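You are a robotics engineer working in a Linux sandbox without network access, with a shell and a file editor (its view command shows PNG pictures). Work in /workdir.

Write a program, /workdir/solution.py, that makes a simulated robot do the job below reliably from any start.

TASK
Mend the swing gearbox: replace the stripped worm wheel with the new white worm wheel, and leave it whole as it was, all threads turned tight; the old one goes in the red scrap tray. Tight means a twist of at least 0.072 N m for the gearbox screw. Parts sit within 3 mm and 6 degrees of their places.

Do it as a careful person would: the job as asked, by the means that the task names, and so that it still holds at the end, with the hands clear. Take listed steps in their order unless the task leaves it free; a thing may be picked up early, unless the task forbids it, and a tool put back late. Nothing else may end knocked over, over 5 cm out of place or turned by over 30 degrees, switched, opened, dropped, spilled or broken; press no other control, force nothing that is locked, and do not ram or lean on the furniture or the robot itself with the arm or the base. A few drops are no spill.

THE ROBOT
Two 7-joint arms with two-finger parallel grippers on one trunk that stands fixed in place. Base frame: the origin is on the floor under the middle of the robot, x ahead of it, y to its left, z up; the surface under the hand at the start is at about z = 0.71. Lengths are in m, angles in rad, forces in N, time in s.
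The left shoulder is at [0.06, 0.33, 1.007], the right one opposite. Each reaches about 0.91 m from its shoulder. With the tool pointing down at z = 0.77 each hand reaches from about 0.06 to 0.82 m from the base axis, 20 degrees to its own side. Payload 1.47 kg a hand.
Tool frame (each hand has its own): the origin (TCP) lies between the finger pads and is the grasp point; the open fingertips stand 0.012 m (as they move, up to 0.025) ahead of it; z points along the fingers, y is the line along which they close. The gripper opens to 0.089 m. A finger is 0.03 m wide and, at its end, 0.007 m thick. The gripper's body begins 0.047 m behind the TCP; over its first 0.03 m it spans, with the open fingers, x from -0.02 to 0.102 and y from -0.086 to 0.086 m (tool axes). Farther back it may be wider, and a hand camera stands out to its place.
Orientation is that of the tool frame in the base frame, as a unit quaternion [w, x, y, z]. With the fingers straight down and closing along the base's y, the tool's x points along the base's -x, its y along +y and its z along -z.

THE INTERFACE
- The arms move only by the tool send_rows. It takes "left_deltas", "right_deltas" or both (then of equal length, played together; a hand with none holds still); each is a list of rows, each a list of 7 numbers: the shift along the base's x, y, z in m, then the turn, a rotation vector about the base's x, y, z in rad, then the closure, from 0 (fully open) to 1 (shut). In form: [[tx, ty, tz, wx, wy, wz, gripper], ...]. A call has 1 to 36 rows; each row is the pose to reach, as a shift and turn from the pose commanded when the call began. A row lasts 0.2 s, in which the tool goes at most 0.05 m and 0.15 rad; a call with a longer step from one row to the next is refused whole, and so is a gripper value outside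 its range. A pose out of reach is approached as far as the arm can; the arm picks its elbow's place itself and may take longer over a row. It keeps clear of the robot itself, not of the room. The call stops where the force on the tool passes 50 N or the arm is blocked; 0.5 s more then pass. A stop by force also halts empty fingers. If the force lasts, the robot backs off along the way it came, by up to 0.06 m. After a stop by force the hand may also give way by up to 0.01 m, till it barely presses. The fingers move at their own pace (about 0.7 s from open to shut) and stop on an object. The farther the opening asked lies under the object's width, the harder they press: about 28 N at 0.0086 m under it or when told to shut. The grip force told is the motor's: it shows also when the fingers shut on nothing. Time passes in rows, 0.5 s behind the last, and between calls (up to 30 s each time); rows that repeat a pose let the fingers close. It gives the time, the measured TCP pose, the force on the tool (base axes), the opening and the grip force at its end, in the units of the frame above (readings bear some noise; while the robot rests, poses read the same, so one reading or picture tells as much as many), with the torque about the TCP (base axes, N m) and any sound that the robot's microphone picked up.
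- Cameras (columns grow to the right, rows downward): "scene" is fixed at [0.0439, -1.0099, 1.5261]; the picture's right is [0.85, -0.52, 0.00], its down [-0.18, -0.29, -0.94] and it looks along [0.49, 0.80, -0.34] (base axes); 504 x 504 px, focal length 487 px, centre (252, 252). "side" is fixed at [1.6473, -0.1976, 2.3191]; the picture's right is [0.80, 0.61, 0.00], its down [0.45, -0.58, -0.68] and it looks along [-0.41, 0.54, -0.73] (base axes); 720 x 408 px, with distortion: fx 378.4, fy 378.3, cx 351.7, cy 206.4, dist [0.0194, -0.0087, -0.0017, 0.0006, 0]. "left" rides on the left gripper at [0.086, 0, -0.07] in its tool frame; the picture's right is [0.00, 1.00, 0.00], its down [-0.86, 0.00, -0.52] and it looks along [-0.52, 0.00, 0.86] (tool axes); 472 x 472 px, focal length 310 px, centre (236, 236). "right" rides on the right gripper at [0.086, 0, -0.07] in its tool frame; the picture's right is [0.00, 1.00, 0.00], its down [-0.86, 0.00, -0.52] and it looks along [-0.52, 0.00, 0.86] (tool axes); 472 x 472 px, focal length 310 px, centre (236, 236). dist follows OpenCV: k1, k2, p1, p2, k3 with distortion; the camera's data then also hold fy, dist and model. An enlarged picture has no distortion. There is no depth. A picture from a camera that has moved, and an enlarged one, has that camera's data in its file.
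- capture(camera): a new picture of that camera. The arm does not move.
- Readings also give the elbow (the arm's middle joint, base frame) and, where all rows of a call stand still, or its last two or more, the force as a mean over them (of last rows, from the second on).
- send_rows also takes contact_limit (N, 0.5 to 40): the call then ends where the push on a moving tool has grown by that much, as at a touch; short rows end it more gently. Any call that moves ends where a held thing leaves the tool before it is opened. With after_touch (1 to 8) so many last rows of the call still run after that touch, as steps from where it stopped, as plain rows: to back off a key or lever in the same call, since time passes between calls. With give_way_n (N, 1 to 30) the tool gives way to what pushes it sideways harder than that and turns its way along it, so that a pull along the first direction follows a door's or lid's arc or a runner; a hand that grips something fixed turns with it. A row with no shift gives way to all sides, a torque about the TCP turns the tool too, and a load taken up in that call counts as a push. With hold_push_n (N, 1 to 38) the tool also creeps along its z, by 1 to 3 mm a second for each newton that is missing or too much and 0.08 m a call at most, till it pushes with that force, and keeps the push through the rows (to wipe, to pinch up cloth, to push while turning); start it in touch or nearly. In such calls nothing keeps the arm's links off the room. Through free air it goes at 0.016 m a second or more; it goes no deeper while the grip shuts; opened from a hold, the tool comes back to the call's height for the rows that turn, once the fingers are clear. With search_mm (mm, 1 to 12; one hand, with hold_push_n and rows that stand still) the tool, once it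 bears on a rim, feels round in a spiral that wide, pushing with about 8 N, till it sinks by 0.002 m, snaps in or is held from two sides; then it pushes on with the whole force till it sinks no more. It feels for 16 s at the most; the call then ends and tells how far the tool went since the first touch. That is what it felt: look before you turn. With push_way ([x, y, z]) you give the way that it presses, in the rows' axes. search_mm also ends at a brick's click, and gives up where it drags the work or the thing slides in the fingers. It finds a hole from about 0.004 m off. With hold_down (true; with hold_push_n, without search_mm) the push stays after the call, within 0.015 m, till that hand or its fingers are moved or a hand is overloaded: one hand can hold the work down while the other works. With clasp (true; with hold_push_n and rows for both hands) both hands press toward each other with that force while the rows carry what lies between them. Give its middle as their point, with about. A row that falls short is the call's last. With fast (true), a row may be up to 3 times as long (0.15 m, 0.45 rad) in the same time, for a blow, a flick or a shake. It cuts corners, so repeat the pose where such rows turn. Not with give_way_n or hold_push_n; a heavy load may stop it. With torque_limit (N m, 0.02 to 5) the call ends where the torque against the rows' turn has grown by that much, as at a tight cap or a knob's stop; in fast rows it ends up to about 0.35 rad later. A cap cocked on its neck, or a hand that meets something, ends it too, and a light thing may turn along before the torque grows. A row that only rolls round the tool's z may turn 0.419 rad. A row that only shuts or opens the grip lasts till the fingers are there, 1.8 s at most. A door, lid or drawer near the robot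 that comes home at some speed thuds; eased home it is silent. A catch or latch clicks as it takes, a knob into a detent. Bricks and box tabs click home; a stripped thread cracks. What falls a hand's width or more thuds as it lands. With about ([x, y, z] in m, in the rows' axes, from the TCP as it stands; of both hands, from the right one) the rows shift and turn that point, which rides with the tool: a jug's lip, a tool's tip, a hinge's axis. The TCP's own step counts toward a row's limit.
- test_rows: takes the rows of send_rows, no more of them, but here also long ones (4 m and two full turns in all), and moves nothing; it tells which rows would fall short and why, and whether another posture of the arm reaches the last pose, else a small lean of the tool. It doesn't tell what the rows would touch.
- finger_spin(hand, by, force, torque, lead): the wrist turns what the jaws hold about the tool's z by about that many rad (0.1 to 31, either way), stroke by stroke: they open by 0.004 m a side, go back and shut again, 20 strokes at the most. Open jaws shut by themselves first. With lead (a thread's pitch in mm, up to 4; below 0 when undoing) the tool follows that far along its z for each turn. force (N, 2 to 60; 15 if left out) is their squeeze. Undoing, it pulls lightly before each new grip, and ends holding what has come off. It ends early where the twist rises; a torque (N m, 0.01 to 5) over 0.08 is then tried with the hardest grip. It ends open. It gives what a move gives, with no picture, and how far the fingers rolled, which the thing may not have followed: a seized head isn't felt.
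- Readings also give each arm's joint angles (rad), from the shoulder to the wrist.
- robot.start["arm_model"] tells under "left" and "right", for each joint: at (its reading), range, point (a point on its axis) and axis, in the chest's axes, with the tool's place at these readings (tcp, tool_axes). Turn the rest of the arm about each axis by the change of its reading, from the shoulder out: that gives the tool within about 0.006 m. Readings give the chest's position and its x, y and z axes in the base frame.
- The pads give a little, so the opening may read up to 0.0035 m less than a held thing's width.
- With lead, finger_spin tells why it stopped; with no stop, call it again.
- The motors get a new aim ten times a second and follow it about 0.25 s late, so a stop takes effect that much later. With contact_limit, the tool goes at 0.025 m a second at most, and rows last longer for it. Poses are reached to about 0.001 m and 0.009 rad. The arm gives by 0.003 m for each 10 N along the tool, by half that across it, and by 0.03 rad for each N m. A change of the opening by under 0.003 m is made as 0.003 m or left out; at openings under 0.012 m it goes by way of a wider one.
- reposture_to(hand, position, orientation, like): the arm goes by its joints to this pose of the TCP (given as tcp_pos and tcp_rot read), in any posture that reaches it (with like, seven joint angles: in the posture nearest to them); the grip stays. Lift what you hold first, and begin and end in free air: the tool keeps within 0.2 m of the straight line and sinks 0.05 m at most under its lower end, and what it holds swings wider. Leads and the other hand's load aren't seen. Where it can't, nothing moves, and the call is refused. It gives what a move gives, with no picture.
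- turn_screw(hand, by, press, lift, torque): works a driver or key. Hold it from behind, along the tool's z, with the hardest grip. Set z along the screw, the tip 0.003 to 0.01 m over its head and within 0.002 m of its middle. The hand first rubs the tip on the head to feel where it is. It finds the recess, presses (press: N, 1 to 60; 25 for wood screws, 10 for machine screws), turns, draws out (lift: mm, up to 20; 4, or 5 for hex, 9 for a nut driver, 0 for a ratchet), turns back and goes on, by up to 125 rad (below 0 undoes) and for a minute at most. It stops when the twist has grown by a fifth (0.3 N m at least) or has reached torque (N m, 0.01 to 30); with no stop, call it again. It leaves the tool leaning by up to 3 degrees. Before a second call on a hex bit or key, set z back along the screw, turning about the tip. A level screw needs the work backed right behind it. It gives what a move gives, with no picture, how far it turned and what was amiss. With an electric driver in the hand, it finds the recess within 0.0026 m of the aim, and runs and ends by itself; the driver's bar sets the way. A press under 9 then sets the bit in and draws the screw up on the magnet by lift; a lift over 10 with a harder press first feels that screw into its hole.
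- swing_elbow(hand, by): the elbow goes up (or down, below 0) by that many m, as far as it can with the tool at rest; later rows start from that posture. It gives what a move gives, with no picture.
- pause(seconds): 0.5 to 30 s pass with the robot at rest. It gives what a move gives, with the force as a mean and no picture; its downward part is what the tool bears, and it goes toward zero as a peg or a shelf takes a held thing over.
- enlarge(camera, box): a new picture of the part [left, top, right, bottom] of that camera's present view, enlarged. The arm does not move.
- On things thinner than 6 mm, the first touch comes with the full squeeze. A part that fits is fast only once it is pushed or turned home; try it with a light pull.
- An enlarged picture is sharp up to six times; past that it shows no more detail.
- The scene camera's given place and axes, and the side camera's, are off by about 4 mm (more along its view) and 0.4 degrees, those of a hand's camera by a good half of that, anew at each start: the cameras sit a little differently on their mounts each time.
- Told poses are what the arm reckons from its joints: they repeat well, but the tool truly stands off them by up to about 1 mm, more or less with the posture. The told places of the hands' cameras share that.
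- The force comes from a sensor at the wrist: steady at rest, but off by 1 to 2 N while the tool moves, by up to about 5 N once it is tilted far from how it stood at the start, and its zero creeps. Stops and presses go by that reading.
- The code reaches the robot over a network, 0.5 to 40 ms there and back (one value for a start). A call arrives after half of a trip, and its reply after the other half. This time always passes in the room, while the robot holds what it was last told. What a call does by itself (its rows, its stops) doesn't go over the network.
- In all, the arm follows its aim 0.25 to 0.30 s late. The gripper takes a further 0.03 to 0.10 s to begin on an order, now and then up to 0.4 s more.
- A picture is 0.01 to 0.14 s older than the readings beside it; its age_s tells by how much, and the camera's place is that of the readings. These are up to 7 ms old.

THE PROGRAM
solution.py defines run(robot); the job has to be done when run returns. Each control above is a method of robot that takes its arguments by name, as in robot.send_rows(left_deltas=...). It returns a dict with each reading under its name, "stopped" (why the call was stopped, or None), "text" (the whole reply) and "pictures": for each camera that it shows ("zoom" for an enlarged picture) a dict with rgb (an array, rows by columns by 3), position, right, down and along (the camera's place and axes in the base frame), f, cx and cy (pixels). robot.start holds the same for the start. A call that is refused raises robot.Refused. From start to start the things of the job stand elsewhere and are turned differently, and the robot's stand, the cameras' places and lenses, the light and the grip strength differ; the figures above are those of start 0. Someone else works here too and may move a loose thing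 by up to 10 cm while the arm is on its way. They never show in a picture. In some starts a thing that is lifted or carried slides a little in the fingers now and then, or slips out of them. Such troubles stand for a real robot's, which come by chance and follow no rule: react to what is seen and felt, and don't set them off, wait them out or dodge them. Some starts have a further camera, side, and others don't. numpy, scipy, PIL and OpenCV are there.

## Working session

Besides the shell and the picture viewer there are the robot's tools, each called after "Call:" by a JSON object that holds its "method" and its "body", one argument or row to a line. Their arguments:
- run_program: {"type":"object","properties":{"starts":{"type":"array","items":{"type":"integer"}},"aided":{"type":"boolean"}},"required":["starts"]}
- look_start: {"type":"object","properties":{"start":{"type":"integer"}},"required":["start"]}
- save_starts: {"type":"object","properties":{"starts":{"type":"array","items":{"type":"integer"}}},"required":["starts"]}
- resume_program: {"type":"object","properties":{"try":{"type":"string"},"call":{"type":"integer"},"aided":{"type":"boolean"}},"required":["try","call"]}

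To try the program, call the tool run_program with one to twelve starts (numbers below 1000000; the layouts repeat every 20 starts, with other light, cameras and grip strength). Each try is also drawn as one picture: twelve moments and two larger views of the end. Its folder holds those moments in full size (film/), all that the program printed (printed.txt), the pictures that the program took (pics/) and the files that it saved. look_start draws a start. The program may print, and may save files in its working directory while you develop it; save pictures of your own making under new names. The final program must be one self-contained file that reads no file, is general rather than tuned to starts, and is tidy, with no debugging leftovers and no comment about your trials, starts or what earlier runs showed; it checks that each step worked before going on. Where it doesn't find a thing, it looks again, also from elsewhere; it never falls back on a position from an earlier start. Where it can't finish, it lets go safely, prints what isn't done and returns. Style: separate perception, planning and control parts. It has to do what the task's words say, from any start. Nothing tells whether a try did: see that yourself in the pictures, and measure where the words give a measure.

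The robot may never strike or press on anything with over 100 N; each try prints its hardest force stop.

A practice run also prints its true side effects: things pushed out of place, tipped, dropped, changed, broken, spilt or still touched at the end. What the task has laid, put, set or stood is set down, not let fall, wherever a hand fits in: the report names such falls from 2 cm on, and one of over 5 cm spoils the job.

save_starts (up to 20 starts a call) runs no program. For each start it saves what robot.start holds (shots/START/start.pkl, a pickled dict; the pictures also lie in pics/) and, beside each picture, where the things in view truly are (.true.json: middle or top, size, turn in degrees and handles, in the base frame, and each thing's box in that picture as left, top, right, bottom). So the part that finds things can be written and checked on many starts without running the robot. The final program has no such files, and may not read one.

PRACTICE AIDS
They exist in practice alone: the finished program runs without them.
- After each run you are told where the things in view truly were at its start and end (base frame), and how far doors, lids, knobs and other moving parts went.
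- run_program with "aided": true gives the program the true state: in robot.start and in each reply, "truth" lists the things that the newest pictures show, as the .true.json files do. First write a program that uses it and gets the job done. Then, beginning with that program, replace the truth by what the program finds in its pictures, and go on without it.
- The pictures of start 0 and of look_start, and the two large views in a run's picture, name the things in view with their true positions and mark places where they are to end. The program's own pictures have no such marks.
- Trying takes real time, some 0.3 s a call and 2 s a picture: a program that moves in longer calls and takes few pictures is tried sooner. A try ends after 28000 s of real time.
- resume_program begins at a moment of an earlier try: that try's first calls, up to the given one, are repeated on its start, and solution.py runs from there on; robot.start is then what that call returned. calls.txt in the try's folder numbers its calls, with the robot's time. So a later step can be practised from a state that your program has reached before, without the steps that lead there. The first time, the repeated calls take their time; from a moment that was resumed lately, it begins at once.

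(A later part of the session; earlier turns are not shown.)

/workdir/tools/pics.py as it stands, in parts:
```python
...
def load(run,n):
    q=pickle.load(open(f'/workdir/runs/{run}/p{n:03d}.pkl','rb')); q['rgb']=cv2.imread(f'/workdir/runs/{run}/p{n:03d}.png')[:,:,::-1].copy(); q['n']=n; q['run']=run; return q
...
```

```bash
cd /workdir && cat src/z_dev.py; ls /tmp/bash_jobs.*/ | tail -5; grep -l "RACK_LAYOUT" -r /tmp/bash_jobs.* 2>/dev/null | head; ls tmp tools runs
```

```text
# ------------------------------- development tail -------------------------------
import pickle, traceback, sys, time
RESUME=None      # (run folder, step index)
STOP_AFTER=None  # last step index to do
np.set_printoptions(precision=4, suppress=True, linewidth=200)
def _stack(depth):
    f=sys._getframe(depth); names=[]; part=None
    while f:
        n=f.f_code.co_name
        if f.f_code.co_filename==_stack.__code__.co_filename and n not in('run','call','follow','move','look','<lambda>','<listcomp>','<genexpr>','_run','wrapped','tried','attempt','d_tried','d_attempt'): names.append(n)
        if part is None and isinstance(f.f_locals.get('part'),Part): part=f.f_locals['part'].name
        f=f.f_back
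    return '>'.join(names[::-1])+(f'[{part}]' if part else '')
class Logged:
    SKIP=('time_s','left_','right_','chest','right joints','left joints','head pan')
    def __init__(s,robot):
        s.r=robot; s.start=robot.start; s.Refused=robot.Refused; s.f=open('log.txt','w'); s.n=0; s.known={}; s.where=''; s.truth=None; s.job=None; s.screws=None
    def note(s,*a): print('##',*a,file=s.f,flush=True)
    def watch(s,truth):
        for t in truth or []:
            if 'centre' in t and 'yaw' in t and t['name']!='gearbox screw':
                o=s.known.get(t['name'])
                if o is None or np.linalg.norm(np.array(o['centre'])-t['centre'])>0.0025 or abs(o.get('tilt',0)-t.get('tilt',0))>1 or abs(o['yaw']-t['yaw'])>2:
                    s.note('truth',t['name'],t['centre'],t.get('yaw'),t.get('tilt')); s.known[t['name']]=t
        sc=sorted((t['centre'],t['tilt']) for t in truth or [] if t['name']=='gearbox screw')
        if len(sc)==3 and sc!=s.screws: s.note('truth screws',*[f"{c} {t}" for c,t in sc]); s.screws=sc
    def __getattr__(s,name):
        fn=getattr(s.r,name)
        def call(**kw):
            w=_stack(1)
            if w!=s.where: print('>>',w,file=s.f); s.where=w
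            try: d=fn(**kw)
            except s.Refused as e: s.n+=1; print(s.n,'REFUSED',name,e,file=s.f,flush=True); raise
            s.n+=1
            side='left' if ('left_deltas' in kw or kw.get('hand')=='left' or kw.get('camera')=='left') else 'right'
            ex=' | '.join(l for l in d.get('text','').split('\n') if not l.startswith(s.SKIP) and not l.startswith('stops so far')).replace("the force on the tool changed by as much as was asked; the commanded pose now lies on the row's line, as far along as the tool got",'touch')
            opts={k:(len(v) if k.endswith('deltas') else v) for k,v in kw.items() if k not in('hand','camera','position','orientation','like')}
            if side+'_tcp_pos' in d:
                q=d[side+'_tcp_rot']; h=bearing(Rotation.from_quat([*q[1:],q[0]]).as_matrix()[:,0]); J=d[side+'_joint angles']
                print(s.n,f"{d['time_s']:.0f}",name[:5],side[0],*d[side+'_tcp_pos'],f'h{h:.3f}','F',*d[side+'_ft_force'],'Tz',d[side+'_torque'][2],'o',d[side+'_opening'],'J',round(J[0],1),round(J[4],1),round(J[6],2),' '.join(f"{k.replace('left_deltas','n').replace('right_deltas','n')}={v}" for k,v in opts.items()),ex[:400],file=s.f,flush=True)
            else: print(s.n,name,side[0],ex[:300] if name=='test_rows' else '',file=s.f,flush=True)
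            if name in('capture','enlarge'):
                arm=getattr(s.job,side); s.truth=d.get('truth')
                for p in d['pictures'].values():
                    q={k:v for k,v in p.items() if k!='rgb'}
                    q.update(truth=d.get('truth'),label=w,side=side,tcp=arm.place,axes=arm.axes,opening=arm.opening,gains=arm.camera.gains,mount=arm.camera.mount)
                    pickle.dump(q,open(f'p{s.n:03d}.pkl','wb')); cv2.imwrite(f'p{s.n:03d}.png',p['rgb'][:,:,::-1])
                s.watch(d.get('truth'))
            return d
        return call
def _names(robot):
    n={k:v for k,v in globals().items() if isinstance(v,Part) or (isinstance(v,type) and v.__module__==Job.__module__)}
    n.update(robot=robot,Refused=robot.Refused); return n
def _save(job,robot,path):
    ids={id(v):k for k,v in _names(robot).items()}
    class P(pickle.Pickler):
        def persistent_id(s,o): return ids.get(id(o))
    for a in (job.left,job.right): a.reply={k:v for k,v in a.reply.items() if k not in('pictures',)}
    P(open(path,'wb')).dump((robot.n,job))
def _load(robot,path):
    names=_names(robot)
    class U(pickle.Unpickler):
        def persistent_load(s,k): return names[k]
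    return U(open(path,'rb')).load()
def experiment(job,robot): return False
def run(robot):
    robot=Logged(robot); robot.watch(robot.start.get('truth')); G=globals()
    def spy(owner,name,extra=None):
        fn=owner[name] if isinstance(owner,dict) else getattr(owner,name)
        def wrapped(*a,**k):
            r=fn(*a,**k); robot.note(name,str(extra(a,r) if extra else r).replace('array','').replace('np.float64','').replace('\n','').replace('  ',' ')[:260]); return r
        if isinstance(owner,dict): owner[name]=wrapped
        else: setattr(owner,name,wrapped)
    for n in ('find_part','find_head','find_tray','find_driver','find_tip','crossing','find_edge','parking_spot'): spy(G,n)
    spy(G,'find_pattern',lambda a,r: f"{r.centre} {r.axis:.4f} sc {r.scores.round(2)} off {(1000*np.linalg.norm(r.places-r.holes,axis=1)).round(1)}")
    spy(Screws,'spin',lambda a,r: (a[1:],np.round(1000*np.array(a[0].scout.lifts),1)))
    spy(Screwdriver,'measure_tip'); spy(Screwdriver,'tighten'); spy(Camera,'calibrate',lambda a,r:(r,a[0].mount)); spy(Fitter,'slide_down')
    def d_tried(self,action):
        try: action()
        except self.troubles as trouble:
            robot.note('TROUBLE',trouble); print(f'call {robot.n} {robot.where}: {trouble}')
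            for arm in (self.right,self.left): arm.look()
            return False
        return True
    Job.tried=d_tried
    first=0
    if RESUME:
        first=RESUME[1]; robot.n,job=_load(robot,f'/workdir/runs/{RESUME[0]}/state{first}.pkl')
    else: job=Job(robot)
    robot.job=job
    attempt=Job.attempt; count=[first]
    def d_attempt(self,step):
        robot.note('STEP',count[0],'after call',robot.n); _save(self,robot,f'state{count[0]}.pkl'); count[0]+=1
        return attempt(self,step)
    Job.attempt=d_attempt
    try:
        if not experiment(job,robot): job.run(job.steps()[first:None if STOP_AFTER is None else STOP_AFTER+1])
    except Exception as e: robot.note('CRASH',traceback.format_exc()); print('CRASH',repr(e),robot.n,robot.where)
    print('calls',robot.n,'cpu %.0f'%time.process_time())
a887b07ad0c8
runs:
002_start0
003_start0
004_start0
005_start0
006_start0
007_start0
008_start0
009_start0
010_start0
011_start0
012_start0
013_start0
013_start1
013_start2
013_start3
014_start0
015_start0
016_start1
016_start17
016_start18
016_start8
017_start1
017_start17
017_start18
017_start8
018_start0
019_start0
019_start3
019_start7
020_start100
020_start101
020_start102
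020_start103
020_start104
020_start105
020_start106
020_start107
021_start100
021_start101
021_start102
021_start103
021_start104
021_start105
021_start106
021_start108
021_start109
021_start110
021_start111
021_start112
022_start103
023_start101
023_start106
023_start108
023_start110
023_start111
023_start113
023_start117
023_start118
024_start106
025_start120
025_start121
025_start122
025_start123
025_start125
025_start126
025_start131
025_start132
025_start133
025_start137
025_start138
025_start139
026_start120
027_start120

tmp:
a.png
a.py
b.png
g.png
g1.png
g2.png
leaf.png
leafz0.png
leafz1.png
leafz2.png
m0.png
m1.png
m1.py
m2.png
m3.png
mount_017_start1.pkl
mount_017_start17.pkl
mount_017_start18.pkl
mount_017_start8.pkl
old1
r1.png
r2.png
src_023
t1.py
t2.py
t3.py
t4.py
t5.py
t6.py
x1.py
x2.py

tools:
base.py
dev.sh
edit.py
ev.py
grid.py
lay.py
lg.py
mont.py
pics.py
pl.py
rect.py
slide.py
summ.py
undef.py
use.py
```

```bash
cd /workdir && sed -n 312,395p src/e_job.py
```

```text
            else:
                self.scout.loose[part] = Standing(at(arm.aim, TABLE + part.height), arm.heading)
                self.carried = None

    def slide_down(self, part, push, short=0.0):
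        """Lower the part in the right hand to its seat, or short of that; tells whether it got there.

        The hand gives way to the side where the part rubs, and feels round where it is blocked.
        """
        arm, goal = self.right, part.seat + part.hang + short
        centre = arm.aim[:2]
        for _ in range(8):
            before = arm.place[2]
            arm.touch(at(arm.aim, goal if short else goal - 0.004), 6)
            if arm.place[2] < goal + 0.002:
                return arm.place[2] > goal - 0.003
            if arm.place[2] > max(before - 0.0005, goal + 0.005):
                arm.stay(11, hold_push_n=push, search_mm=3)
            else:
                arm.move(arm.aim + at(0.0002 * arm.force, 0), steady=True)
            if length(arm.aim[:2] - centre) > 0.004:
                break
        return False

    def square_cover(self):
        """Turn the cover, held just over the housing, till its edge is in line with the screw holes."""
        arm = self.right
        facing = square_heading(self.scout.gearbox, arm.heading)
        for _ in range(3):
            foot = arm.place - COVER.hang * UP
            seen = find_edge(arm.look(foot + at(PLATE_EDGE * unit(facing), 0), 0.03), foot, PLATE_EDGE, facing)
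            if seen is None or abs(facing - seen) < 0.004:
                return
            arm.move(heading=arm.heading + facing - seen, dwell=2, steady=True)

    def seat(self, part, push=10):
        """Lower the part that the right hand holds on the spindle to its seat, or else take it off."""
        if part is COVER and self.slide_down(part, push, short=SCREWS_FREE):
            self.square_cover()
        if not self.slide_down(part, push):
            self.lift_off(part)
            raise Unfinished(f"the {part.name} does not go down to its seat")

    def put_on(self, part, push=10):
        """Bring the carried part to its seat on the spindle; the hand still holds it afterwards."""
        arm, scout = self.right, self.scout
        gearbox = scout.inspect()[1]
        heading = nearest_heading("right", gearbox.centre, gearbox.axis + self.fits[part]) if part in self.fits else None
        arm.move(at(gearbox.centre, part.clear), heading)
        self.check_hold(part)
        arm.move(at(gearbox.centre, SPINDLE_TOP + 0.004 + part.hang))
        del scout.loose[part]
        self.carried = None
        arm.touch(arm.aim - 0.01 * UP, 6)
        self.seat(part, push)

    def release(self, part):
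        self.right.grip(part.open_gap)
        self.right.rise(CRUISE)

    def remove(self, part):
        self.fetch(self.right, part)
        self.park()

    def mount(self, part):
        self.fetch(self.right, part)
        self.put_on(part)
        self.release(part)

    def mount_cover(self):
        """Put the cover on so that each of its screws stands upright in its hole."""
        arm, scout = self.right, self.scout
        scout.lifts = [THREAD] * 3
        if COVER in scout.loose:
            self.mount(COVER)
        for _ in range(3):
            gearbox = scout.gearbox
            if scout.sight_gearbox(gearbox.centre, gearbox.axis, 0.003, work_heading(gearbox))[1].upright.all():
                return
            self.grasp_on_spindle(COVER, work_heading(gearbox))
            arm.rise(arm.aim[2] + SCREWS_FREE, step=0.002)
            self.seat(COVER)
            self.release(COVER)
        raise Unfinished("the cover's screws do not stand upright in their holes")
```

```bash
cd /workdir && for f in tools/lg.py tools/ev.py tools/grid.py tools/pics.py tools/use.py tools/dev.sh tools/undef.py tmp/x1.py tmp/x2.py; do echo "=== $f"; cat $f; done; ls -la /tmp/bash_jobs.*/ | head; ls -la /tmp/bash_jobs.*/* | head -20
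```

```text
=== tools/lg.py
import sys,re
# lg.py run first last : compact log view
run=sys.argv[1]; a=int(sys.argv[2]); b=int(sys.argv[3]); w=int(sys.argv[4]) if len(sys.argv)>4 else 170
n=0
for l in open(f'/workdir/runs/{run}/log.txt'):
    l=l.rstrip()
    m=re.match(r'(\d+) ',l)
    if m: n=int(m.group(1))
    if a<=n<=b and not re.match(r'\d+ (enlarge|capture)',l):
        l=l.replace('send_ ','').replace('contact_limit','cl').replace('out of reach, approached as far as the arm can','OOR'); l=re.sub(r'stops so far: \d+( \| )?','',l); l=re.sub(r'head pan[^|]*','',l)
        print(l[:w])
=== tools/ev.py
import sys,re
# ev.py run [first last w]: notes and unusual events only
a=int(sys.argv[2]) if len(sys.argv)>2 else 0; b=int(sys.argv[3]) if len(sys.argv)>3 else 9999; w=int(sys.argv[4]) if len(sys.argv)>4 else 150
n=0;t=0;where=''
for l in open(f'/workdir/runs/{sys.argv[1]}/log.txt'):
    l=l.rstrip(); m=re.match(r'(\d+) (\d+)?',l)
    if m: n=int(m.group(1)); t=m.group(2) or t
    if l.startswith('>>'): where=l[3:].replace('traced>','')
    if not a<=n<=b: continue
    l=l.replace('send_ ','').replace('contact_limit','cl').replace('out of reach, approached as far as the arm can','OOR'); l=re.sub(r'stops so far: \d+( \| )?','',l)
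    if l.startswith('##'):
        if not re.search('nest|cutters|leaflet|wire|cloth|rotor|gear scrap',l): print(n,t,'' if 'truth' in l else where[-28:],l[2:w])
    elif re.search(r'OOR|heard|leant|left the tool|blocked|turn_|passed|search',l) and m: print(l[:w+60])
=== tools/grid.py
import cv2,numpy as np,sys
# grid.py out cols size files...
out=sys.argv[1]; cols=int(sys.argv[2]); sz=int(sys.argv[3]); fs=sys.argv[4:]
ims=[]
for f in fs:
    im=cv2.imread(f)
    if im is None: print('missing',f); continue
    k=sz/max(im.shape[:2]); im=cv2.resize(im,None,fx=k,fy=k,interpolation=cv2.INTER_CUBIC if k>1 else cv2.INTER_AREA)
    c=np.zeros((sz,sz,3),np.uint8); c[:im.shape[0],:im.shape[1]]=im[:sz,:sz]
    lab='/'.join([p for p in f.split('/') if p not in('runs','pics')])[-34:]
    cv2.putText(c,lab,(3,14),0,0.45,(0,255,255),1); ims.append(c)
while len(ims)%cols: ims.append(np.zeros((sz,sz,3),np.uint8))
cv2.imwrite(out,np.vstack([np.hstack(ims[i:i+cols]) for i in range(0,len(ims),cols)]))
=== tools/pics.py
import pickle,glob,cv2,numpy as np,os
def load(run,n):
    q=pickle.load(open(f'/workdir/runs/{run}/p{n:03d}.pkl','rb')); q['rgb']=cv2.imread(f'/workdir/runs/{run}/p{n:03d}.png')[:,:,::-1].copy(); q['n']=n; q['run']=run; return q
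def labelled(run,test):
    for f in sorted(glob.glob(f'/workdir/runs/{run}/p*.pkl')):
        q=pickle.load(open(f,'rb'))
        if test(q['label']): yield load(run,int(os.path.basename(f)[1:-4]))
def T(q,name): return [t for t in (q['truth'] or []) if t['name']==name]
def sheet(out,ims,cols,size=None):
    if size: ims=[cv2.resize(i,(size,size),interpolation=cv2.INTER_AREA if i.shape[0]>size else cv2.INTER_CUBIC) for i in ims]
    ims=list(ims)
    while len(ims)%cols: ims.append(np.zeros_like(ims[0]))
    cv2.imwrite(out,np.vstack([np.hstack(ims[i:i+cols]) for i in range(0,len(ims),cols)])[:,:,::-1])
def tool(q):
    r,d,a=(np.array(q[k]) for k in('right','down','along'))
    x=-0.8563*d-0.5166*a; z=-0.5166*d+0.8563*a
    return np.array(q['position'])-0.086*x+0.07*z,np.stack([x,r,z],1)
=== tools/use.py
import sys; sys.path.insert(0,'/workdir/tools')
from pics import *
for f in ('a_head','b_sight','c_plan'): exec(open(f'/workdir/src/{f}.py').read())
np.set_printoptions(precision=2,suppress=True,linewidth=170)
NAMES={'knob':'cream pull knob','cover':'black gearbox cover','collar':'brass clutch collar','stripped wheel':'stripped worm wheel','white wheel':'white worm wheel'}
PARTS={p.name:p for p in (KNOB,COVER,COLLAR,OLD_WHEEL,NEW_WHEEL)}
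def start(s): return pickle.load(open(f'/workdir/shots/{s}/start.pkl','rb'))
def V(q): return View(q,q['gains'],q['mount'])
=== tools/dev.sh
#!/bin/sh
# dev.sh run step [stop] [experiment file]: build solution.py for a resume
cd /workdir; ./build.sh >/dev/null
{ echo "RESUME=('$1',$2)"; [ -n "$3" ] && echo "STOP_AFTER=$3"; [ -n "$4" ] && cat $4; } >> solution.py
grep "STEP $2 " runs/$1/log.txt
=== tools/undef.py
import ast,builtins,sys
t=ast.parse(open('/workdir/solution.py').read())
names=set(dir(builtins)); used=[]; attrs=set(); defs=[]
for n in ast.walk(t):
    if isinstance(n,(ast.FunctionDef,ast.ClassDef)): names.add(n.name); defs.append(n.name)
    elif isinstance(n,ast.arg): names.add(n.arg)
    elif isinstance(n,ast.alias): names.add((n.asname or n.name).split('.')[0])
    elif isinstance(n,ast.ExceptHandler) and n.name: names.add(n.name)
    elif isinstance(n,ast.Attribute): attrs.add(n.attr)
    elif isinstance(n,ast.Name):
        if isinstance(n.ctx,ast.Load): used.append(n.id)
        else: names.add(n.id); defs+= [n.id] if n.id.isupper() else []
print('undefined',sorted(set(used)-names),'unused',sorted({d for d in defs if d not in used and d not in attrs and not d.startswith('__')}))
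=== tmp/x1.py
def experiment(job,robot):
    arm,scout=job.right,job.scout
    rack=at(scout.driver.butt+[0.155,0.095]@board_axes(scout.driver),BOARD_TOP+0.008)
    for h in (np.pi/2+0.3,-np.pi/2+0.3):
        arm.travel(at(rack[:2]-0.03*unit(h),rack[2]+0.1),h); arm.look(rack,0.055)
    job.screws.spin(1,1,11)
    xy=scout.inspect()[1].holes[1]
    h=work_heading(scout.gearbox)
    head=at(xy,HEAD_TOP+THREAD)
    arm.travel(head+(FINGERTIP+0.01)*UP,h,gap=SCREW_GAP)
    grasp=head+(FINGERTIP-0.006)*UP
    arm.touch(grasp,3); arm.grip(0); arm.look(head,0.015)
    arm.touch(grasp+0.02*UP,5); arm.look(head+0.02*UP,0.015)
    for off in ([0,0],[0.5,0],[1,0],[1.5,0],[-0.5,0],[-1,0],[-1.5,0],[0,0.5],[0,1],[0,1.5],[0,-0.5],[0,-1],[0,-1.5],[0,0]):
        off=np.array(off)/1000
        arm.move(grasp+at(off,0.008),dwell=1)
        arm.touch(grasp+at(off,-0.003),2)
        robot.note('probe',off*1000,(arm.place-grasp)*1000,arm.force,arm.opening); arm.look(head,0.015)
        arm.move(at(arm.aim,grasp[2]+0.008),steady=True)
    return True
=== tmp/x2.py
def experiment(job,robot):
    arm,scout=job.right,job.scout
    def yaw(xy):
        arm.look(at(xy,HEAD_TOP),0.015); return [t['yaw'] for t in robot.truth if t['name']=='gearbox screw' and length(np.array(t['centre'][:2])-xy)<0.01]
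    for screw,clear in ((1,0.0006),(2,0.0)):
        xy=scout.inspect()[1].holes[screw]
        h=azimuth('right',xy)
        arm.travel(at(xy,HEAD_TOP+FINGERTIP+0.014),h,gap=0.015)
        arm.touch(at(xy,HOUSING_TOP+PLATE+FINGERTIP-0.003),3)
        arm.move(at(xy,arm.place[2]+clear),steady=True)
        arm.grip(0); robot.note('start',yaw(xy),arm.reply['right_grip_force'])
        for way,n in ((-1,6),(1,10),(-1,14)):
            tz=[]
            for k in range(n):
                arm.move(heading=arm.heading+way*0.12,dwell=1,steady=True); tz.append(arm.twist)
            robot.note('way',way,tz,yaw(xy),arm.opening,arm.force)
        arm.grip(0.015); robot.note('open',arm.twist); arm.rise(CRUISE)
    return True
total 12
drwx------ 3 agent agent 4096 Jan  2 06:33 .
drwxrwxrwt 5 root  root  4096 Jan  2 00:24 ..
drwx------ 2 agent agent 4096 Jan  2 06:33 41a3a9766b1c
total 24
drwx------ 2 agent agent 4096 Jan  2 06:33 .
drwx------ 3 agent agent 4096 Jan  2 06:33 ..
-rw-r--r-- 1 agent agent    5 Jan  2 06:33 pid
-rw-r--r-- 1 agent agent    0 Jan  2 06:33 stderr
-rw-r--r-- 1 agent agent 7139 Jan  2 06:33 stdout
-rw-r--r-- 1 agent agent  312 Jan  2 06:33 waiter
```

View /workdir/start0/pics/000_right.png

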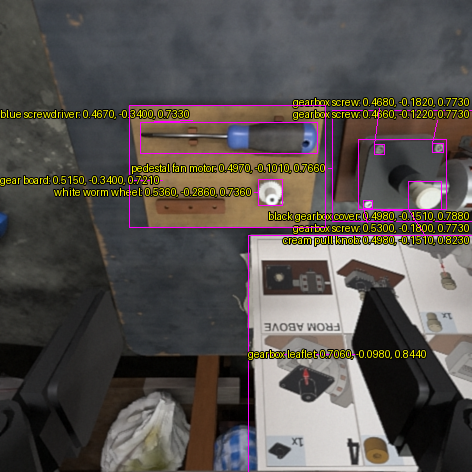

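```bash
cd /workdir && ls runs/026_start120 runs/027_start120 | head -80; python tools/lg.py 026_start120 0 9999 150 | tail -70
```

```text
runs/026_start120:
calls.txt
film
film.png
log.txt
p053.pkl
p053.png
p055.pkl
p055.png
p057.pkl
p057.png
p080.pkl
p080.png
p084.pkl
p084.png
p086.pkl
p086.png
p089.pkl
p089.png
p093.pkl
p093.png
p097.pkl
p097.png
p101.pkl
p101.png
p105.pkl
p105.png
p109.pkl
p109.png
p113.pkl
p113.png
p117.pkl
p117.png
p121.pkl
p121.png
p125.pkl
p125.png
p129.pkl
p129.png
p133.pkl
p133.png
p137.pkl
p137.png
p141.pkl
p141.png
pics
printed.txt
solution.py

runs/027_start120:
calls.txt
film
film.png
log.txt
p053.pkl
p053.png
p058.pkl
p058.png
p065.pkl
p065.png
p076.pkl
p076.png
p091.pkl
p091.png
p095.pkl
p095.png
p100.pkl
p100.png
p107.pkl
p107.png
p118.pkl
p118.png
p133.pkl
p133.png
pics
printed.txt
solution.py
102 209 r 0.4695 -0.182 0.8125 h1.593 F 0.2 -0.2 -0.1 Tz 0.0 o 0.0087 J 0.3 0.0 -1.25 n=1
103 210 r 0.4676 -0.1817 0.8124 h1.596 F 0.2 0.0 -0.1 Tz 0.01 o 0.0087 J 0.3 0.0 -1.25 n=2
>> experiment>touch
104 212 r 0.4678 -0.1815 0.8103 h1.593 F 0.2 -0.2 0.1 Tz 0.0 o 0.0087 J 0.3 0.0 -1.25 n=8 cl=2 stopped in row 4 (right hand): touch
## probe [-0.5  0. ] [-0.274   0.2029  6.2   ] [ 0.2 -0.2  0.1] 0.0087
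>> experiment
## truth screws [0.465, -0.121, 0.773] 0 [0.468, -0.181, 0.784] 1 [0.528, -0.18, 0.773] 0
106 212 r 0.4678 -0.1816 0.8122 h1.593 F 0.3 0.0 -0.2 Tz 0.0 o 0.0087 J 0.3 0.0 -1.25 n=1
107 213 r 0.4678 -0.1816 0.8122 h1.593 F 0.3 -0.1 -0.3 Tz 0.0 o 0.0087 J 0.3 0.0 -1.25 n=2
>> experiment>touch
108 215 r 0.4666 -0.1821 0.8037 h1.599 F -0.8 -0.4 0.5 Tz -0.04 o 0.0087 J 0.3 -0.0 -1.25 n=8 cl=2 stopped in row 7 (right hand): touch
## probe [-1.  0.] [-1.474  -0.3971 -0.4   ] [-0.8 -0.4  0.5] 0.0087
>> experiment
## truth screws [0.465, -0.122, 0.773] 0 [0.466, -0.182, 0.778] 0 [0.528, -0.18, 0.773] 0
110 216 r 0.4676 -0.1822 0.8128 h1.599 F 0.3 -0.2 -0.1 Tz 0.01 o 0.0087 J 0.3 -0.0 -1.25 n=1
111 217 r 0.4665 -0.1822 0.813 h1.599 F 0.1 -0.2 -0.1 Tz 0.01 o 0.0087 J 0.3 -0.0 -1.25 n=2
>> experiment>touch
112 219 r 0.4658 -0.1819 0.8036 h1.596 F -0.2 0.5 -3.8 Tz -0.04 o 0.0087 J 0.3 -0.0 -1.24 n=8 cl=2 stopped in row 7 (right hand): touch
## probe [-1.5  0. ] [-2.274  -0.1971 -0.5   ] [-0.2  0.5 -3.8] 0.0087
>> experiment
## truth screws [0.465, -0.122, 0.773] 0 [0.466, -0.181, 0.778] 0 [0.528, -0.18, 0.773] 0
114 220 r 0.4668 -0.1819 0.8143 h1.599 F 0.2 0.0 -0.1 Tz 0.0 o 0.0087 J 0.3 -0.0 -1.25 n=1
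115 221 r 0.4679 -0.1821 0.8143 h1.599 F 0.3 0.0 -0.2 Tz 0.01 o 0.0087 J 0.3 -0.0 -1.25 n=2
>> experiment>touch
116 222 r 0.4687 -0.1802 0.8095 h1.599 F 0.3 -0.3 0.1 Tz 0.01 o 0.0087 J 0.3 -0.0 -1.24 n=8 cl=2 stopped in row 5 (right hand): touch
## probe [0.  0.5] [0.626  1.5029 5.4   ] [ 0.3 -0.3  0.1] 0.0087
>> experiment
## truth screws [0.465, -0.122, 0.773] 0 [0.469, -0.18, 0.784] 0 [0.528, -0.18, 0.773] 0
118 223 r 0.4685 -0.1803 0.8126 h1.599 F 0.1 -0.1 -0.1 Tz 0.01 o 0.0087 J 0.3 -0.0 -1.24 n=1
119 224 r 0.4685 -0.1803 0.8124 h1.599 F 0.2 0.0 -0.3 Tz 0.01 o 0.0087 J 0.3 -0.0 -1.24 n=2
>> experiment>touch
120 226 r 0.4686 -0.1801 0.8097 h1.599 F 0.1 -0.2 0.3 Tz 0.0 o 0.0087 J 0.3 -0.0 -1.24 n=8 cl=2 stopped in row 5 (right hand): touch
## probe [0. 1.] [0.526  1.6029 5.6   ] [ 0.1 -0.2  0.3] 0.0087
>> experiment
## truth screws [0.465, -0.122, 0.773] 0 [0.468, -0.18, 0.784] 0 [0.528, -0.18, 0.773] 0
122 227 r 0.4685 -0.1803 0.812 h1.599 F 0.1 -0.1 -0.1 Tz 0.01 o 0.0087 J 0.3 -0.0 -1.24 n=1
123 228 r 0.4683 -0.1793 0.8123 h1.599 F 0.2 -0.1 -0.1 Tz 0.01 o 0.0087 J 0.3 -0.0 -1.24 n=2
>> experiment>touch
124 229 r 0.4688 -0.1802 0.8094 h1.591 F 0.1 -0.2 0.2 Tz 0.01 o 0.0087 J 0.3 -0.0 -1.24 n=8 cl=2 stopped in row 5 (right hand): touch
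## probe [0.  1.5] [0.726  1.5029 5.3   ] [ 0.1 -0.2  0.2] 0.0087
>> experiment
## truth screws [0.465, -0.122, 0.773] 0 [0.469, -0.18, 0.784] 0 [0.528, -0.18, 0.773] 0
126 230 r 0.4683 -0.1802 0.812 h1.591 F 0.1 -0.1 -0.1 Tz 0.0 o 0.0087 J 0.3 -0.0 -1.24 n=1
127 231 r 0.4682 -0.1823 0.8121 h1.591 F 0.3 -0.2 -0.1 Tz 0.0 o 0.0087 J 0.3 -0.0 -1.24 n=2
>> experiment>touch
128 232 r 0.4684 -0.182 0.8097 h1.591 F 0.1 0.0 0.3 Tz 0.02 o 0.0087 J 0.3 -0.0 -1.24 n=8 cl=2 stopped in row 5 (right hand): touch
## probe [ 0.  -0.5] [ 0.326  -0.2971  5.6   ] [0.1 0.  0.3] 0.0087
>> experiment
## truth screws [0.465, -0.122, 0.773] 0 [0.468, -0.182, 0.784] 0 [0.528, -0.18, 0.773] 0
130 233 r 0.4684 -0.1819 0.8117 h1.591 F 0.1 0.0 -0.1 Tz 0.01 o 0.0087 J 0.3 -0.0 -1.24 n=1
131 234 r 0.4684 -0.1819 0.8116 h1.591 F 0.2 -0.1 -0.1 Tz 0.01 o 0.0087 J 0.3 -0.0 -1.24 n=2
>> experiment>touch
132 236 r 0.4686 -0.1829 0.8095 h1.591 F 0.1 -0.2 0.4 Tz 0.02 o 0.0087 J 0.3 -0.0 -1.24 n=8 cl=2 stopped in row 5 (right hand): touch
## probe [ 0. -1.] [ 0.526  -1.1971  5.4   ] [ 0.1 -0.2  0.4] 0.0087
>> experiment
## truth screws [0.465, -0.122, 0.773] 0 [0.468, -0.183, 0.784] 1 [0.528, -0.18, 0.773] 0
134 237 r 0.4682 -0.1829 0.8124 h1.591 F 0.5 -0.2 0.0 Tz 0.02 o 0.0087 J 0.3 -0.0 -1.24 n=1
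135 238 r 0.4683 -0.1831 0.8122 h1.591 F 0.2 -0.1 0.0 Tz 0.01 o 0.0087 J 0.3 -0.0 -1.24 n=2
>> experiment>touch
136 239 r 0.4685 -0.1826 0.8094 h1.599 F 0.2 -0.3 0.4 Tz 0.01 o 0.0087 J 0.3 -0.0 -1.24 n=8 cl=2 stopped in row 5 (right hand): touch
## probe [ 0.  -1.5] [ 0.426  -0.8971  5.3   ] [ 0.2 -0.3  0.4] 0.0087
>> experiment
## truth screws [0.465, -0.122, 0.773] 0 [0.468, -0.182, 0.784] 1 [0.528, -0.18, 0.773] 0
138 240 r 0.4679 -0.1829 0.8122 h1.599 F 0.3 -0.3 0.2 Tz 0.01 o 0.0087 J 0.3 -0.0 -1.24 n=1
139 241 r 0.468 -0.1816 0.8123 h1.599 F 0.2 -0.2 -0.1 Tz 0.0 o 0.0087 J 0.3 -0.0 -1.23 n=2
>> experiment>touch
140 243 r 0.4685 -0.1821 0.8096 h1.599 F 0.1 0.0 0.2 Tz 0.01 o 0.0087 J 0.3 -0.0 -1.25 n=8 cl=2 stopped in row 5 (right hand): touch
## probe [0. 0.] [ 0.426  -0.3971  5.5   ] [0.1 0.  0.2] 0.0087
>> experiment
142 243 r 0.4672 -0.1819 0.8115 h1.599 F 0.2 -0.2 0.2 Tz 0.01 o 0.0087 J 0.3 -0.0 -1.25 n=1
```

```bash
cd /workdir && python tools/grid.py tmp/g.png 3 440 runs/026_start120/p053.png runs/026_start120/p055.png runs/026_start120/p057.png runs/026_start120/p084.png runs/026_start120/p086.png runs/026_start120/p101.png && python tools/lg.py 026_start120 0 101 150 | tail -42; python - <<'E'
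import json,glob
t=json.load(open('/workdir/shots/0/pics/'+[f for f in __import__('os').listdir('/workdir/shots/0/pics') if f.endswith('right.true.json')][0]))
print(json.dumps(t)[:3000])
E
```

```text
>> experiment>inspect>sight_gearbox
## truth screws [0.466, -0.122, 0.773] 0 [0.468, -0.182, 0.778] 0 [0.53, -0.18, 0.773] 0
## find_pattern [ 0.4983 -0.1509] 1.5955 sc [1.23 1.26 1.14] off [0.2 0.3 0. ]
>> experiment>travel
81 189 r 0.468 -0.1812 0.8199 h1.593 F 0.3 0.0 0.0 Tz 0.0 o 0.0189 J 0.3 -0.0 -1.24 n=5
>> experiment>touch
82 192 r 0.4676 -0.1822 0.804 h1.593 F 0.2 0.0 0.0 Tz 0.0 o 0.0189 J 0.3 -0.0 -1.24 n=8 cl=3
>> experiment>grip>stay
83 193 r 0.4677 -0.1822 0.8041 h1.593 F 0.3 0.0 0.1 Tz 0.0 o 0.0087 J 0.3 -0.0 -1.24 n=3
>> experiment
## truth screws [0.466, -0.122, 0.773] 0 [0.467, -0.182, 0.778] 0 [0.53, -0.18, 0.773] 0
>> experiment>touch
85 195 r 0.468 -0.182 0.8238 h1.593 F 0.4 -0.1 -0.4 Tz -0.01 o 0.0087 J 0.3 -0.0 -1.24 n=8 cl=5
>> experiment
## truth screws [0.466, -0.122, 0.773] 0 [0.468, -0.182, 0.798] 0 [0.53, -0.18, 0.773] 0
87 196 r 0.4675 -0.1813 0.812 h1.593 F 0.2 0.0 0.0 Tz 0.01 o 0.0087 J 0.3 0.0 -1.25 n=2
>> experiment>touch
88 198 r 0.4673 -0.182 0.8039 h1.593 F -0.1 -0.2 -0.2 Tz 0.01 o 0.0087 J 0.3 -0.0 -1.23 n=8 cl=2 stopped in row 7 (right hand): touch
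## probe [0. 0.] [-0.774  -0.2971 -0.2   ] [-0.1 -0.2 -0.2] 0.0087
>> experiment
## truth screws [0.466, -0.122, 0.773] 0 [0.467, -0.182, 0.778] 0 [0.529, -0.18, 0.773] 0
90 200 r 0.4678 -0.1816 0.8125 h1.593 F 0.1 -0.1 -0.3 Tz 0.01 o 0.0087 J 0.3 -0.0 -1.23 n=1
91 200 r 0.4689 -0.1818 0.8124 h1.593 F 0.3 -0.1 -0.2 Tz 0.0 o 0.0087 J 0.3 -0.0 -1.24 n=2
>> experiment>touch
92 202 r 0.4693 -0.1817 0.8103 h1.593 F 0.2 -0.2 0.1 Tz 0.01 o 0.0087 J 0.3 -0.0 -1.24 n=8 cl=2 stopped in row 4 (right hand): touch
## probe [0.5 0. ] [1.226  0.0029 6.2   ] [ 0.2 -0.2  0.1] 0.0087
>> experiment
## truth screws [0.465, -0.121, 0.773] 0 [0.469, -0.182, 0.784] 1 [0.528, -0.18, 0.773] 0
94 203 r 0.4689 -0.1818 0.8127 h1.593 F 0.3 -0.1 -0.3 Tz 0.01 o 0.0087 J 0.3 -0.0 -1.24 n=1
95 204 r 0.4689 -0.1818 0.8125 h1.593 F 0.3 -0.1 -0.2 Tz 0.01 o 0.0087 J 0.3 -0.0 -1.24 n=2
>> experiment>touch
96 205 r 0.4695 -0.1815 0.8102 h1.593 F 0.2 -0.2 0.0 Tz 0.01 o 0.0087 J 0.3 -0.0 -1.24 n=8 cl=2 stopped in row 4 (right hand): touch
## probe [1. 0.] [1.426  0.2029 6.1   ] [ 0.2 -0.2  0. ] 0.0087
>> experiment
## truth screws [0.465, -0.121, 0.773] 0 [0.469, -0.181, 0.784] 1 [0.528, -0.18, 0.773] 0
98 206 r 0.4694 -0.1812 0.8124 h1.593 F 0.3 -0.1 -0.3 Tz 0.01 o 0.0087 J 0.3 -0.0 -1.24 n=1
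99 207 r 0.4694 -0.1812 0.8122 h1.593 F 0.3 -0.1 -0.3 Tz 0.01 o 0.0087 J 0.3 -0.0 -1.24 n=2
>> experiment>touch
100 208 r 0.4695 -0.182 0.8102 h1.593 F 0.3 -0.1 0.1 Tz 0.01 o 0.0087 J 0.3 0.0 -1.25 n=8 cl=2 stopped in row 4 (right hand): touch
## probe [1.5 0. ] [ 1.426  -0.2971  6.1   ] [ 0.3 -0.1  0.1] 0.0087
>> experiment
## truth screws [0.465, -0.121, 0.773] 0 [0.469, -0.182, 0.784] 1 [0.528, -0.18, 0.773] 0
{"time_s": 0.0, "things": [{"name": "pedestal fan motor", "centre": [0.497, -0.101, 0.766], "size": [0.2, 0.11, 0.112], "yaw": -88.0, "tilt": 0, "foot_top_z": [0.71, 0.822], "box": [332, 110, 472, 221]}, {"name": "white worm wheel", "centre": [0.536, -0.286, 0.736], "size": [0.029, 0.029, 0.036], "yaw": 135.0, "tilt": 0, "foot_top_z": [0.718, 0.754], "box": [258, 179, 282, 205]}, {"name": "black gearbox cover", "centre": [0.498, -0.151, 0.788], "size": [0.078, 0.076, 0.031], "yaw": -88.0, "tilt": 0, "foot_top_z": [0.773, 0.804], "box": [358, 139, 446, 209]}, {"name": "gearbox screw", "centre": [0.466, -0.122, 0.773], "size": [0.009, 0.009, 0.015], "yaw": -88.0, "tilt": 0, "foot_top_z": [0.765, 0.78], "box": [432, 143, 443, 152]}, {"name": "gearbox screw", "centre": [0.468, -0.182, 0.773], "size": [0.009, 0.009, 0.015], "yaw": -88.0, "tilt": 0, "foot_top_z": [0.765, 0.78], "box": [374, 144, 384, 154]}, {"name": "gearbox screw", "centre": [0.53, -0.18, 0.773], "size": [0.009, 0.009, 0.015], "yaw": -88.0, "tilt": 0, "foot_top_z": [0.765, 0.78], "box": [363, 200, 372, 208]}, {"name": "cream pull knob", "centre": [0.498, -0.151, 0.823], "size": [0.022, 0.022, 0.026], "yaw": -88.0, "tilt": 0, "foot_top_z": [0.81, 0.836], "box": [408, 181, 441, 209]}, {"name": "gear scrap", "top": [0.509, 0.087, 0.714], "size": [0.104, 0.104], "yaw": -80.0}, {"name": "blue screwdriver",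 "centre": [0.467, -0.34, 0.733], "size": [0.204, 0.034, 0.031], "yaw": -90.0, "tilt": 0, "foot_top_z": [0.718, 0.749], "handles": [[0.467, -0.284, 0.733]], "box": [140, 122, 317, 153]}, {"name": "gear board", "centre": [0.515, -0.34, 0.721], "size": [0.225, 0.16, 0.022], "yaw": -90.0, "tilt": 0, "foot_top_z": [0.71, 0.732], "box": [129, 105, 325, 227]}, {"name": "red scrap tray", "centre": [0.509, 0.087, 0.722], "size": [0.11, 0.11, 0.025], "yaw": -80.0, "tilt": 0, "foot_top_z": [0.71, 0.735]}, {"name": "gearbox leaflet", "centre": [0.706, -0.098, 0.844], "size": [0.42, 0.193, 0.265], "yaw": -90.0, "tilt": 0, "foot_top_z": [0.711, 0.976], "box": [248, 235, 472, 472]}, {"name": "copper wire", "centre": [0.63, 0.333, 0.718], "corners": [[0.967, 0.082, 0.748], [0.35, 0.745, 0.754], [0.35, 0.745, 0.754], [0.923, 0.067, 0.711]], "top_z": 0.778}]}
```

View /workdir/tmp/g.png

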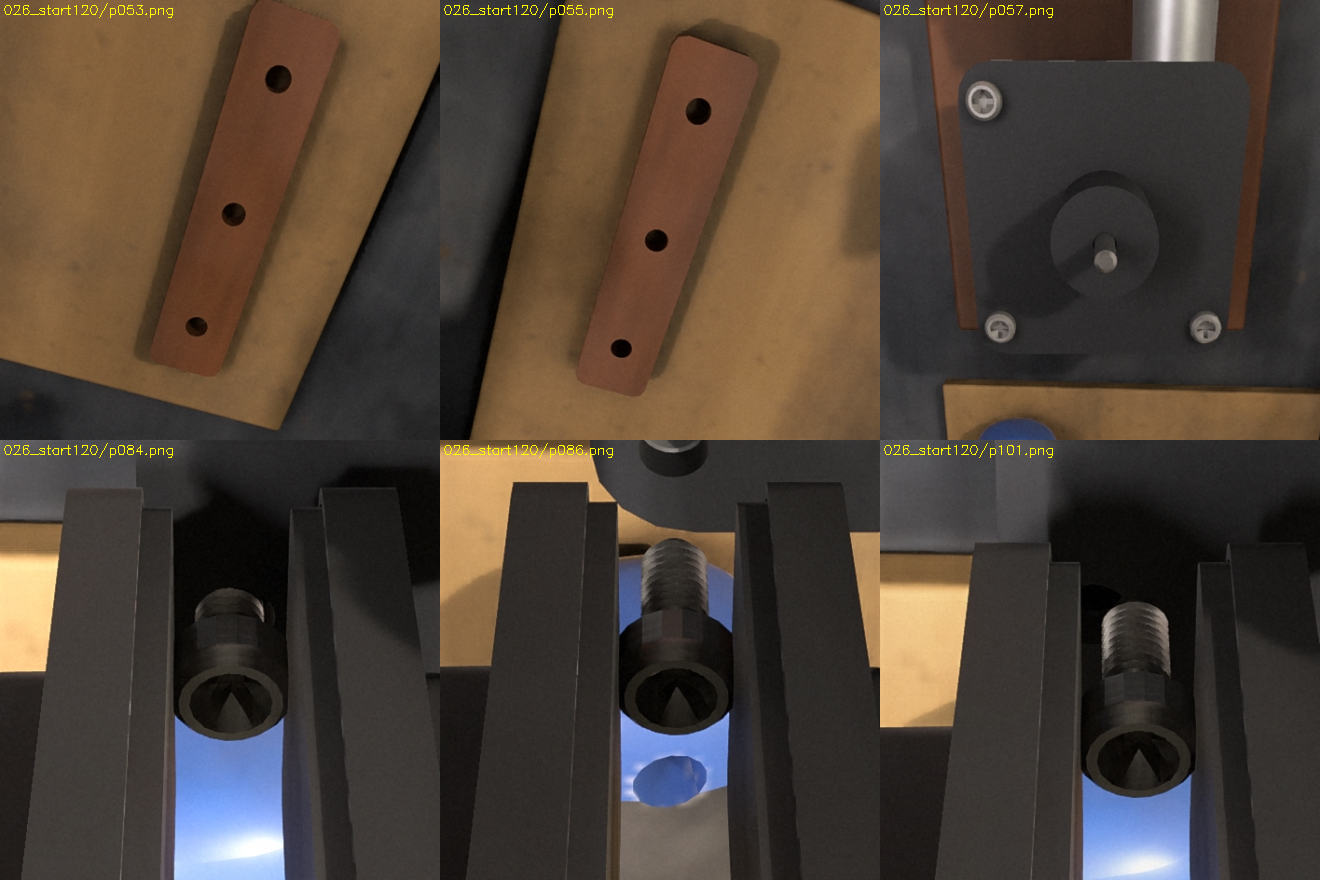

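```bash
cd /workdir && for r in 025_start123 025_start125; do echo "== $r"; awk '/^>> /{w=$0} w ~ /put_on|mount_knob>/ && w !~ /inspect|square_cover/ {print}' runs/$r/log.txt | grep -v "^## truth\|enlarge\|find_pa" | sed 's/send_ //; s/contact_limit/cl/; s/stopped in row/stop/; s/ J [^n]*n=/ n=/' | cut -c1-150 | head -90; done | head -120; grep -h "slide_down" runs/025_*/log.txt | grep "^>>" | grep stay | sort | uniq -c
```

```text
== 025_start123
>> mount>put_on[white wheel]
206 486 r 0.464 -0.1487 0.8869 h1.690 F -0.1 -0.1 0.0 Tz -0.01 o 0.0144 n=2 
>> mount>put_on>check_hold[white wheel]
>> mount>put_on[white wheel]
208 487 r 0.4643 -0.1485 0.873 h1.690 F -0.5 0.0 -0.3 Tz 0.0 o 0.0144 n=1 
>> mount>put_on>touch[white wheel]
209 489 r 0.4638 -0.1488 0.8628 h1.690 F -0.3 -0.3 0.0 Tz 0.0 o 0.0144 n=7 cl=6 
>> mount>put_on>seat>slide_down>touch[white wheel]
210 493 r 0.4639 -0.1487 0.8002 h1.690 F -0.6 -0.3 0.5 Tz 0.0 o 0.0144 n=9 cl=6 stop 9 (right hand): touch
## slide_down True
>> mount>put_on[collar]
221 508 r 0.4636 -0.1484 0.8675 h1.681 F 0.0 0.0 -0.1 Tz 0.0 o 0.0187 n=2 
>> mount>put_on>check_hold[collar]
>> mount>put_on[collar]
223 509 r 0.4642 -0.1486 0.8532 h1.681 F -0.5 0.1 0.1 Tz 0.0 o 0.0187 n=1 
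>> mount>put_on>touch[collar]
224 511 r 0.4637 -0.1485 0.8436 h1.681 F -0.4 0.2 0.0 Tz 0.0 o 0.0187 n=7 cl=6 
>> mount>put_on>seat>slide_down>touch[collar]
225 514 r 0.464 -0.1484 0.8156 h1.691 F -0.3 0.0 0.0 Tz 0.0 o 0.0187 n=8 cl=6 stop 8 (right hand): touch
## slide_down True
>> mount_cover>mount>put_on[cover]
237 528 r 0.4644 -0.149 0.8791 h1.690 F -0.2 -0.2 0.0 Tz 0.01 o 0.0268 n=2 
>> mount_cover>mount>put_on>check_hold[cover]
>> mount_cover>mount>put_on[cover]
239 529 r 0.4637 -0.1488 0.8662 h1.690 F -0.4 -0.1 -0.4 Tz 0.0 o 0.0268 n=1 
>> mount_cover>mount>put_on>touch[cover]
240 531 r 0.4644 -0.1488 0.8559 h1.690 F -0.4 0.2 -0.1 Tz 0.0 o 0.0268 n=7 cl=6 
>> mount_cover>mount>put_on>seat>slide_down>touch[cover]
241 534 r 0.464 -0.1484 0.8244 h1.690 F -0.1 0.6 -0.6 Tz 0.0 o 0.0268 n=8 cl=6 
## slide_down True
>> mount_cover>mount>put_on>seat>slide_down>touch[cover]
243 535 r 0.4636 -0.1485 0.8166 h1.690 F 0.0 0.8 -0.3 Tz 0.0 o 0.0268 n=8 cl=6 stop 4 (right hand): touch
>> mount_cover>mount>put_on>seat>slide_down[cover]
244 536 r 0.4636 -0.1485 0.8167 h1.690 F -0.1 0.3 -0.6 Tz 0.01 o 0.0268 n=1 
>> mount_cover>mount>put_on>seat>slide_down>touch[cover]
245 538 r 0.4636 -0.1485 0.8118 h1.690 F -0.8 0.5 0.4 Tz -0.01 o 0.0268 n=6 cl=6 stop 6 (right hand): touch
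## slide_down True
>> mount_knob>fetch>pick_up>locate>hover>travel[knob]
411 964 r 0.5072 0.0848 0.8157 h-0.847 F -0.3 0.5 0.3 Tz 0.02 o 0.0372 n=13 
>> mount_knob>fetch>pick_up>locate>hover[knob]
>> mount_knob>fetch>pick_up>grasp[knob]
413 965 r 0.5078 0.0856 0.7736 h-0.849 F -0.4 0.2 0.3 Tz 0.02 o 0.0372 n=2 
>> mount_knob>fetch>pick_up>grasp>touch[knob]
414 968 r 0.5073 0.0852 0.7414 h-0.849 F -0.5 -0.1 -0.2 Tz 0.01 o 0.0372 n=8 cl=4 
>> mount_knob>fetch>pick_up>grasp>grip>stay[knob]
415 969 r 0.5073 0.0852 0.7414 h-0.849 F -0.6 -0.1 -0.2 Tz 0.0 o 0.0216 n=3 
>> mount_knob>fetch>pick_up>rise[knob]
416 970 r 0.507 0.0854 0.7667 h-0.849 F -0.5 0.0 -0.1 Tz 0.01 o 0.0216 n=3 
>> mount_knob>put_on[knob]
419 979 r 0.4625 -0.1504 0.8722 h-0.845 F -0.3 -0.1 0.0 Tz 0.01 o 0.0216 n=19 
>> mount_knob>put_on>check_hold[knob]
>> mount_knob>put_on[knob]
421 980 r 0.4621 -0.1501 0.8584 h-0.845 F -0.1 0.2 0.1 Tz 0.01 o 0.0216 n=1 
>> mount_knob>put_on>touch[knob]
422 982 r 0.4633 -0.1494 0.8525 h-0.845 F -0.6 0.1 0.0 Tz 0.0 o 0.0216 n=7 cl=6 stop 7 (right hand): touch
>> mount_knob>put_on>seat>slide_down>touch[knob]
423 983 r 0.4633 -0.1493 0.8525 h-0.845 F -0.7 0.0 0.0 Tz 0.01 o 0.0216 n=8 cl=6 stop 2 (right hand): touch
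>> mount_knob>put_on>seat>slide_down>stay[knob]
424 987 r 0.4618 -0.1486 0.8409 h-0.849 F 0.5 1.3 -0.6 Tz 0.0 o 0.0216 n=11 hold_push_n=36 search_mm=3 the right tool went since the first touch: [-0.
>> mount_knob>put_on>seat>slide_down>touch[knob]
425 988 r 0.4618 -0.1486 0.8409 h-0.849 F 0.0 0.7 0.3 Tz -0.01 o 0.0216 n=3 cl=6 stop 3 (right hand): touch
## slide_down True
>> mount_knob>draw_up
426 989 r 0.4618 -0.1486 0.8409 h-0.849 F 1.1 1.0 -2.6 Tz -0.01 o 0.0216 n=1 
>> mount_knob>release>grip>stay[knob]
428 991 r 0.4617 -0.1486 0.8409 h-0.849 F -0.3 0.2 0.2 Tz 0.0 o 0.0372 n=3 
>> mount_knob>release>rise[knob]
429 992 r 0.4615 -0.1484 0.9098 h-0.849 F -0.3 0.0 -0.5 Tz 0.0 o 0.0372 n=2 
== 025_start125
>> mount>put_on[white wheel]
208 495 r 0.5328 0.0003 0.887 h1.487 F -0.2 -0.3 0.0 Tz 0.03 o 0.0148 n=2 
>> mount>put_on>check_hold[white wheel]
>> mount>put_on[white wheel]
210 496 r 0.533 -0.0009 0.8734 h1.487 F 0.0 -0.2 0.2 Tz 0.03 o 0.0148 n=1 
>> mount>put_on>touch[white wheel]
211 498 r 0.5327 -0.0003 0.8627 h1.479 F 0.0 -0.2 0.1 Tz 0.03 o 0.0148 n=7 cl=6 
>> mount>put_on>seat>slide_down>touch[white wheel]
212 503 r 0.5333 0.0005 0.7995 h1.479 F -0.1 -0.1 0.4 Tz 0.03 o 0.0148 n=9 cl=6 stop 9 (right hand): touch
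## slide_down True
>> mount>put_on[collar]
223 517 r 0.5338 -0.0005 0.8687 h1.479 F 0.5 -0.4 0.8 Tz 0.03 o 0.0187 n=2 
>> mount>put_on>check_hold[collar]
>> mount>put_on[collar]
225 518 r 0.5324 -0.0002 0.8525 h1.482 F -0.1 -0.2 0.0 Tz 0.02 o 0.0187 n=1 
>> mount>put_on>touch[collar]
226 520 r 0.5327 0.0002 0.8427 h1.485 F -0.1 -0.1 0.0 Tz 0.03 o 0.0187 n=7 cl=6 
>> mount>put_on>seat>slide_down>touch[collar]
227 524 r 0.5332 0.0002 0.8155 h1.482 F -0.1 -0.2 0.9 Tz 0.03 o 0.0187 n=8 cl=6 stop 8 (right hand): touch
## slide_down True
>> mount_cover>mount>put_on[cover]
239 539 r 0.533 -0.0 0.8798 h1.482 F -0.2 -0.3 0.0 Tz 0.02 o 0.0269 n=2 
>> mount_cover>mount>put_on>check_hold[cover]
>> mount_cover>mount>put_on[cover]
241 540 r 0.5327 0.0004 0.8663 h1.480 F -0.1 -0.1 -0.2 Tz 0.03 o 0.0269 n=1 
>> mount_cover>mount>put_on>touch[cover]
242 542 r 0.533 -0.0005 0.8558 h1.480 F 0.0 -0.1 -0.2 Tz 0.02 o 0.0269 n=7 cl=6 
>> mount_cover>mount>put_on>seat>slide_down>touch[cover]
243 544 r 0.5332 -0.0002 0.8238 h1.473 F -0.1 -0.2 -0.1 Tz 0.03 o 0.0269 n=8 cl=6 
## slide_down True
>> mount_cover>mount>put_on>seat>slide_down>touch[cover]
249 549 r 0.5333 0.0001 0.8127 h1.493 F -0.2 -0.3 0.5 Tz 0.03 o 0.0269 n=8 cl=6 stop 8 (right hand): touch
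## slide_down True
>> mount_knob>fetch>pick_up>locate>hover>travel[knob]
415 994 r 0.4084 0.1176 0.8163 h-1.043 F -0.2 -0.3 0.7 Tz 0.03 o 0.0371 n=12 
>> mount_knob>fetch>pick_up>locate>hover[knob]
>> mount_knob>fetch>pick_up>grasp[knob]
417 995 r 0.4079 0.117 0.7729 h-1.043 F -0.2 0.0 0.0 Tz 0.03 o 0.0371 n=2 
>> mount_knob>fetch>pick_up>grasp>touch[knob]
418 998 r 0.4078 0.1168 0.7418 h-1.043 F -0.4 -0.3 0.4 Tz 0.04 o 0.0371 n=8 cl=4 
>> mount_knob>fetch>pick_up>grasp>grip>stay[knob]
419 1000 r 0.4078 0.1169 0.742 h-1.052 F -0.3 -0.1 0.5 Tz 0.03 o 0.0211 n=3 
>> mount_knob>fetch>pick_up>rise[knob]
420 1001 r 0.4075 0.1172 0.7667 h-1.052 F -0.3 -0.4 -0.3 Tz 0.03 o 0.0211 n=3 
>> mount_knob>put_on[knob]
423 1009 r 0.533 -0.0012 0.8729 h-1.052 F -0.2 -0.2 0.0 Tz 0.02 o 0.0211 n=19 
>> mount_knob>put_on>check_hold[knob]
>> mount_knob>put_on[knob]
425 1010 r 0.5326 -0.0004 0.8588 h-1.052 F -0.1 -0.2 0.0 Tz 0.03 o 0.0211 n=1 
>> mount_knob>put_on>touch[knob]
      1 >> mount>put_on>seat>slide_down>stay[collar]
      1 >> mount>put_on>seat>slide_down>stay[white wheel]
      1 >> mount_cover>mount>put_on>seat>slide_down>stay[cover]
      2 >> mount_cover>seat>slide_down>stay[cover]
      1 >> mount_knob>put_on>seat>slide_down>stay[knob]
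```

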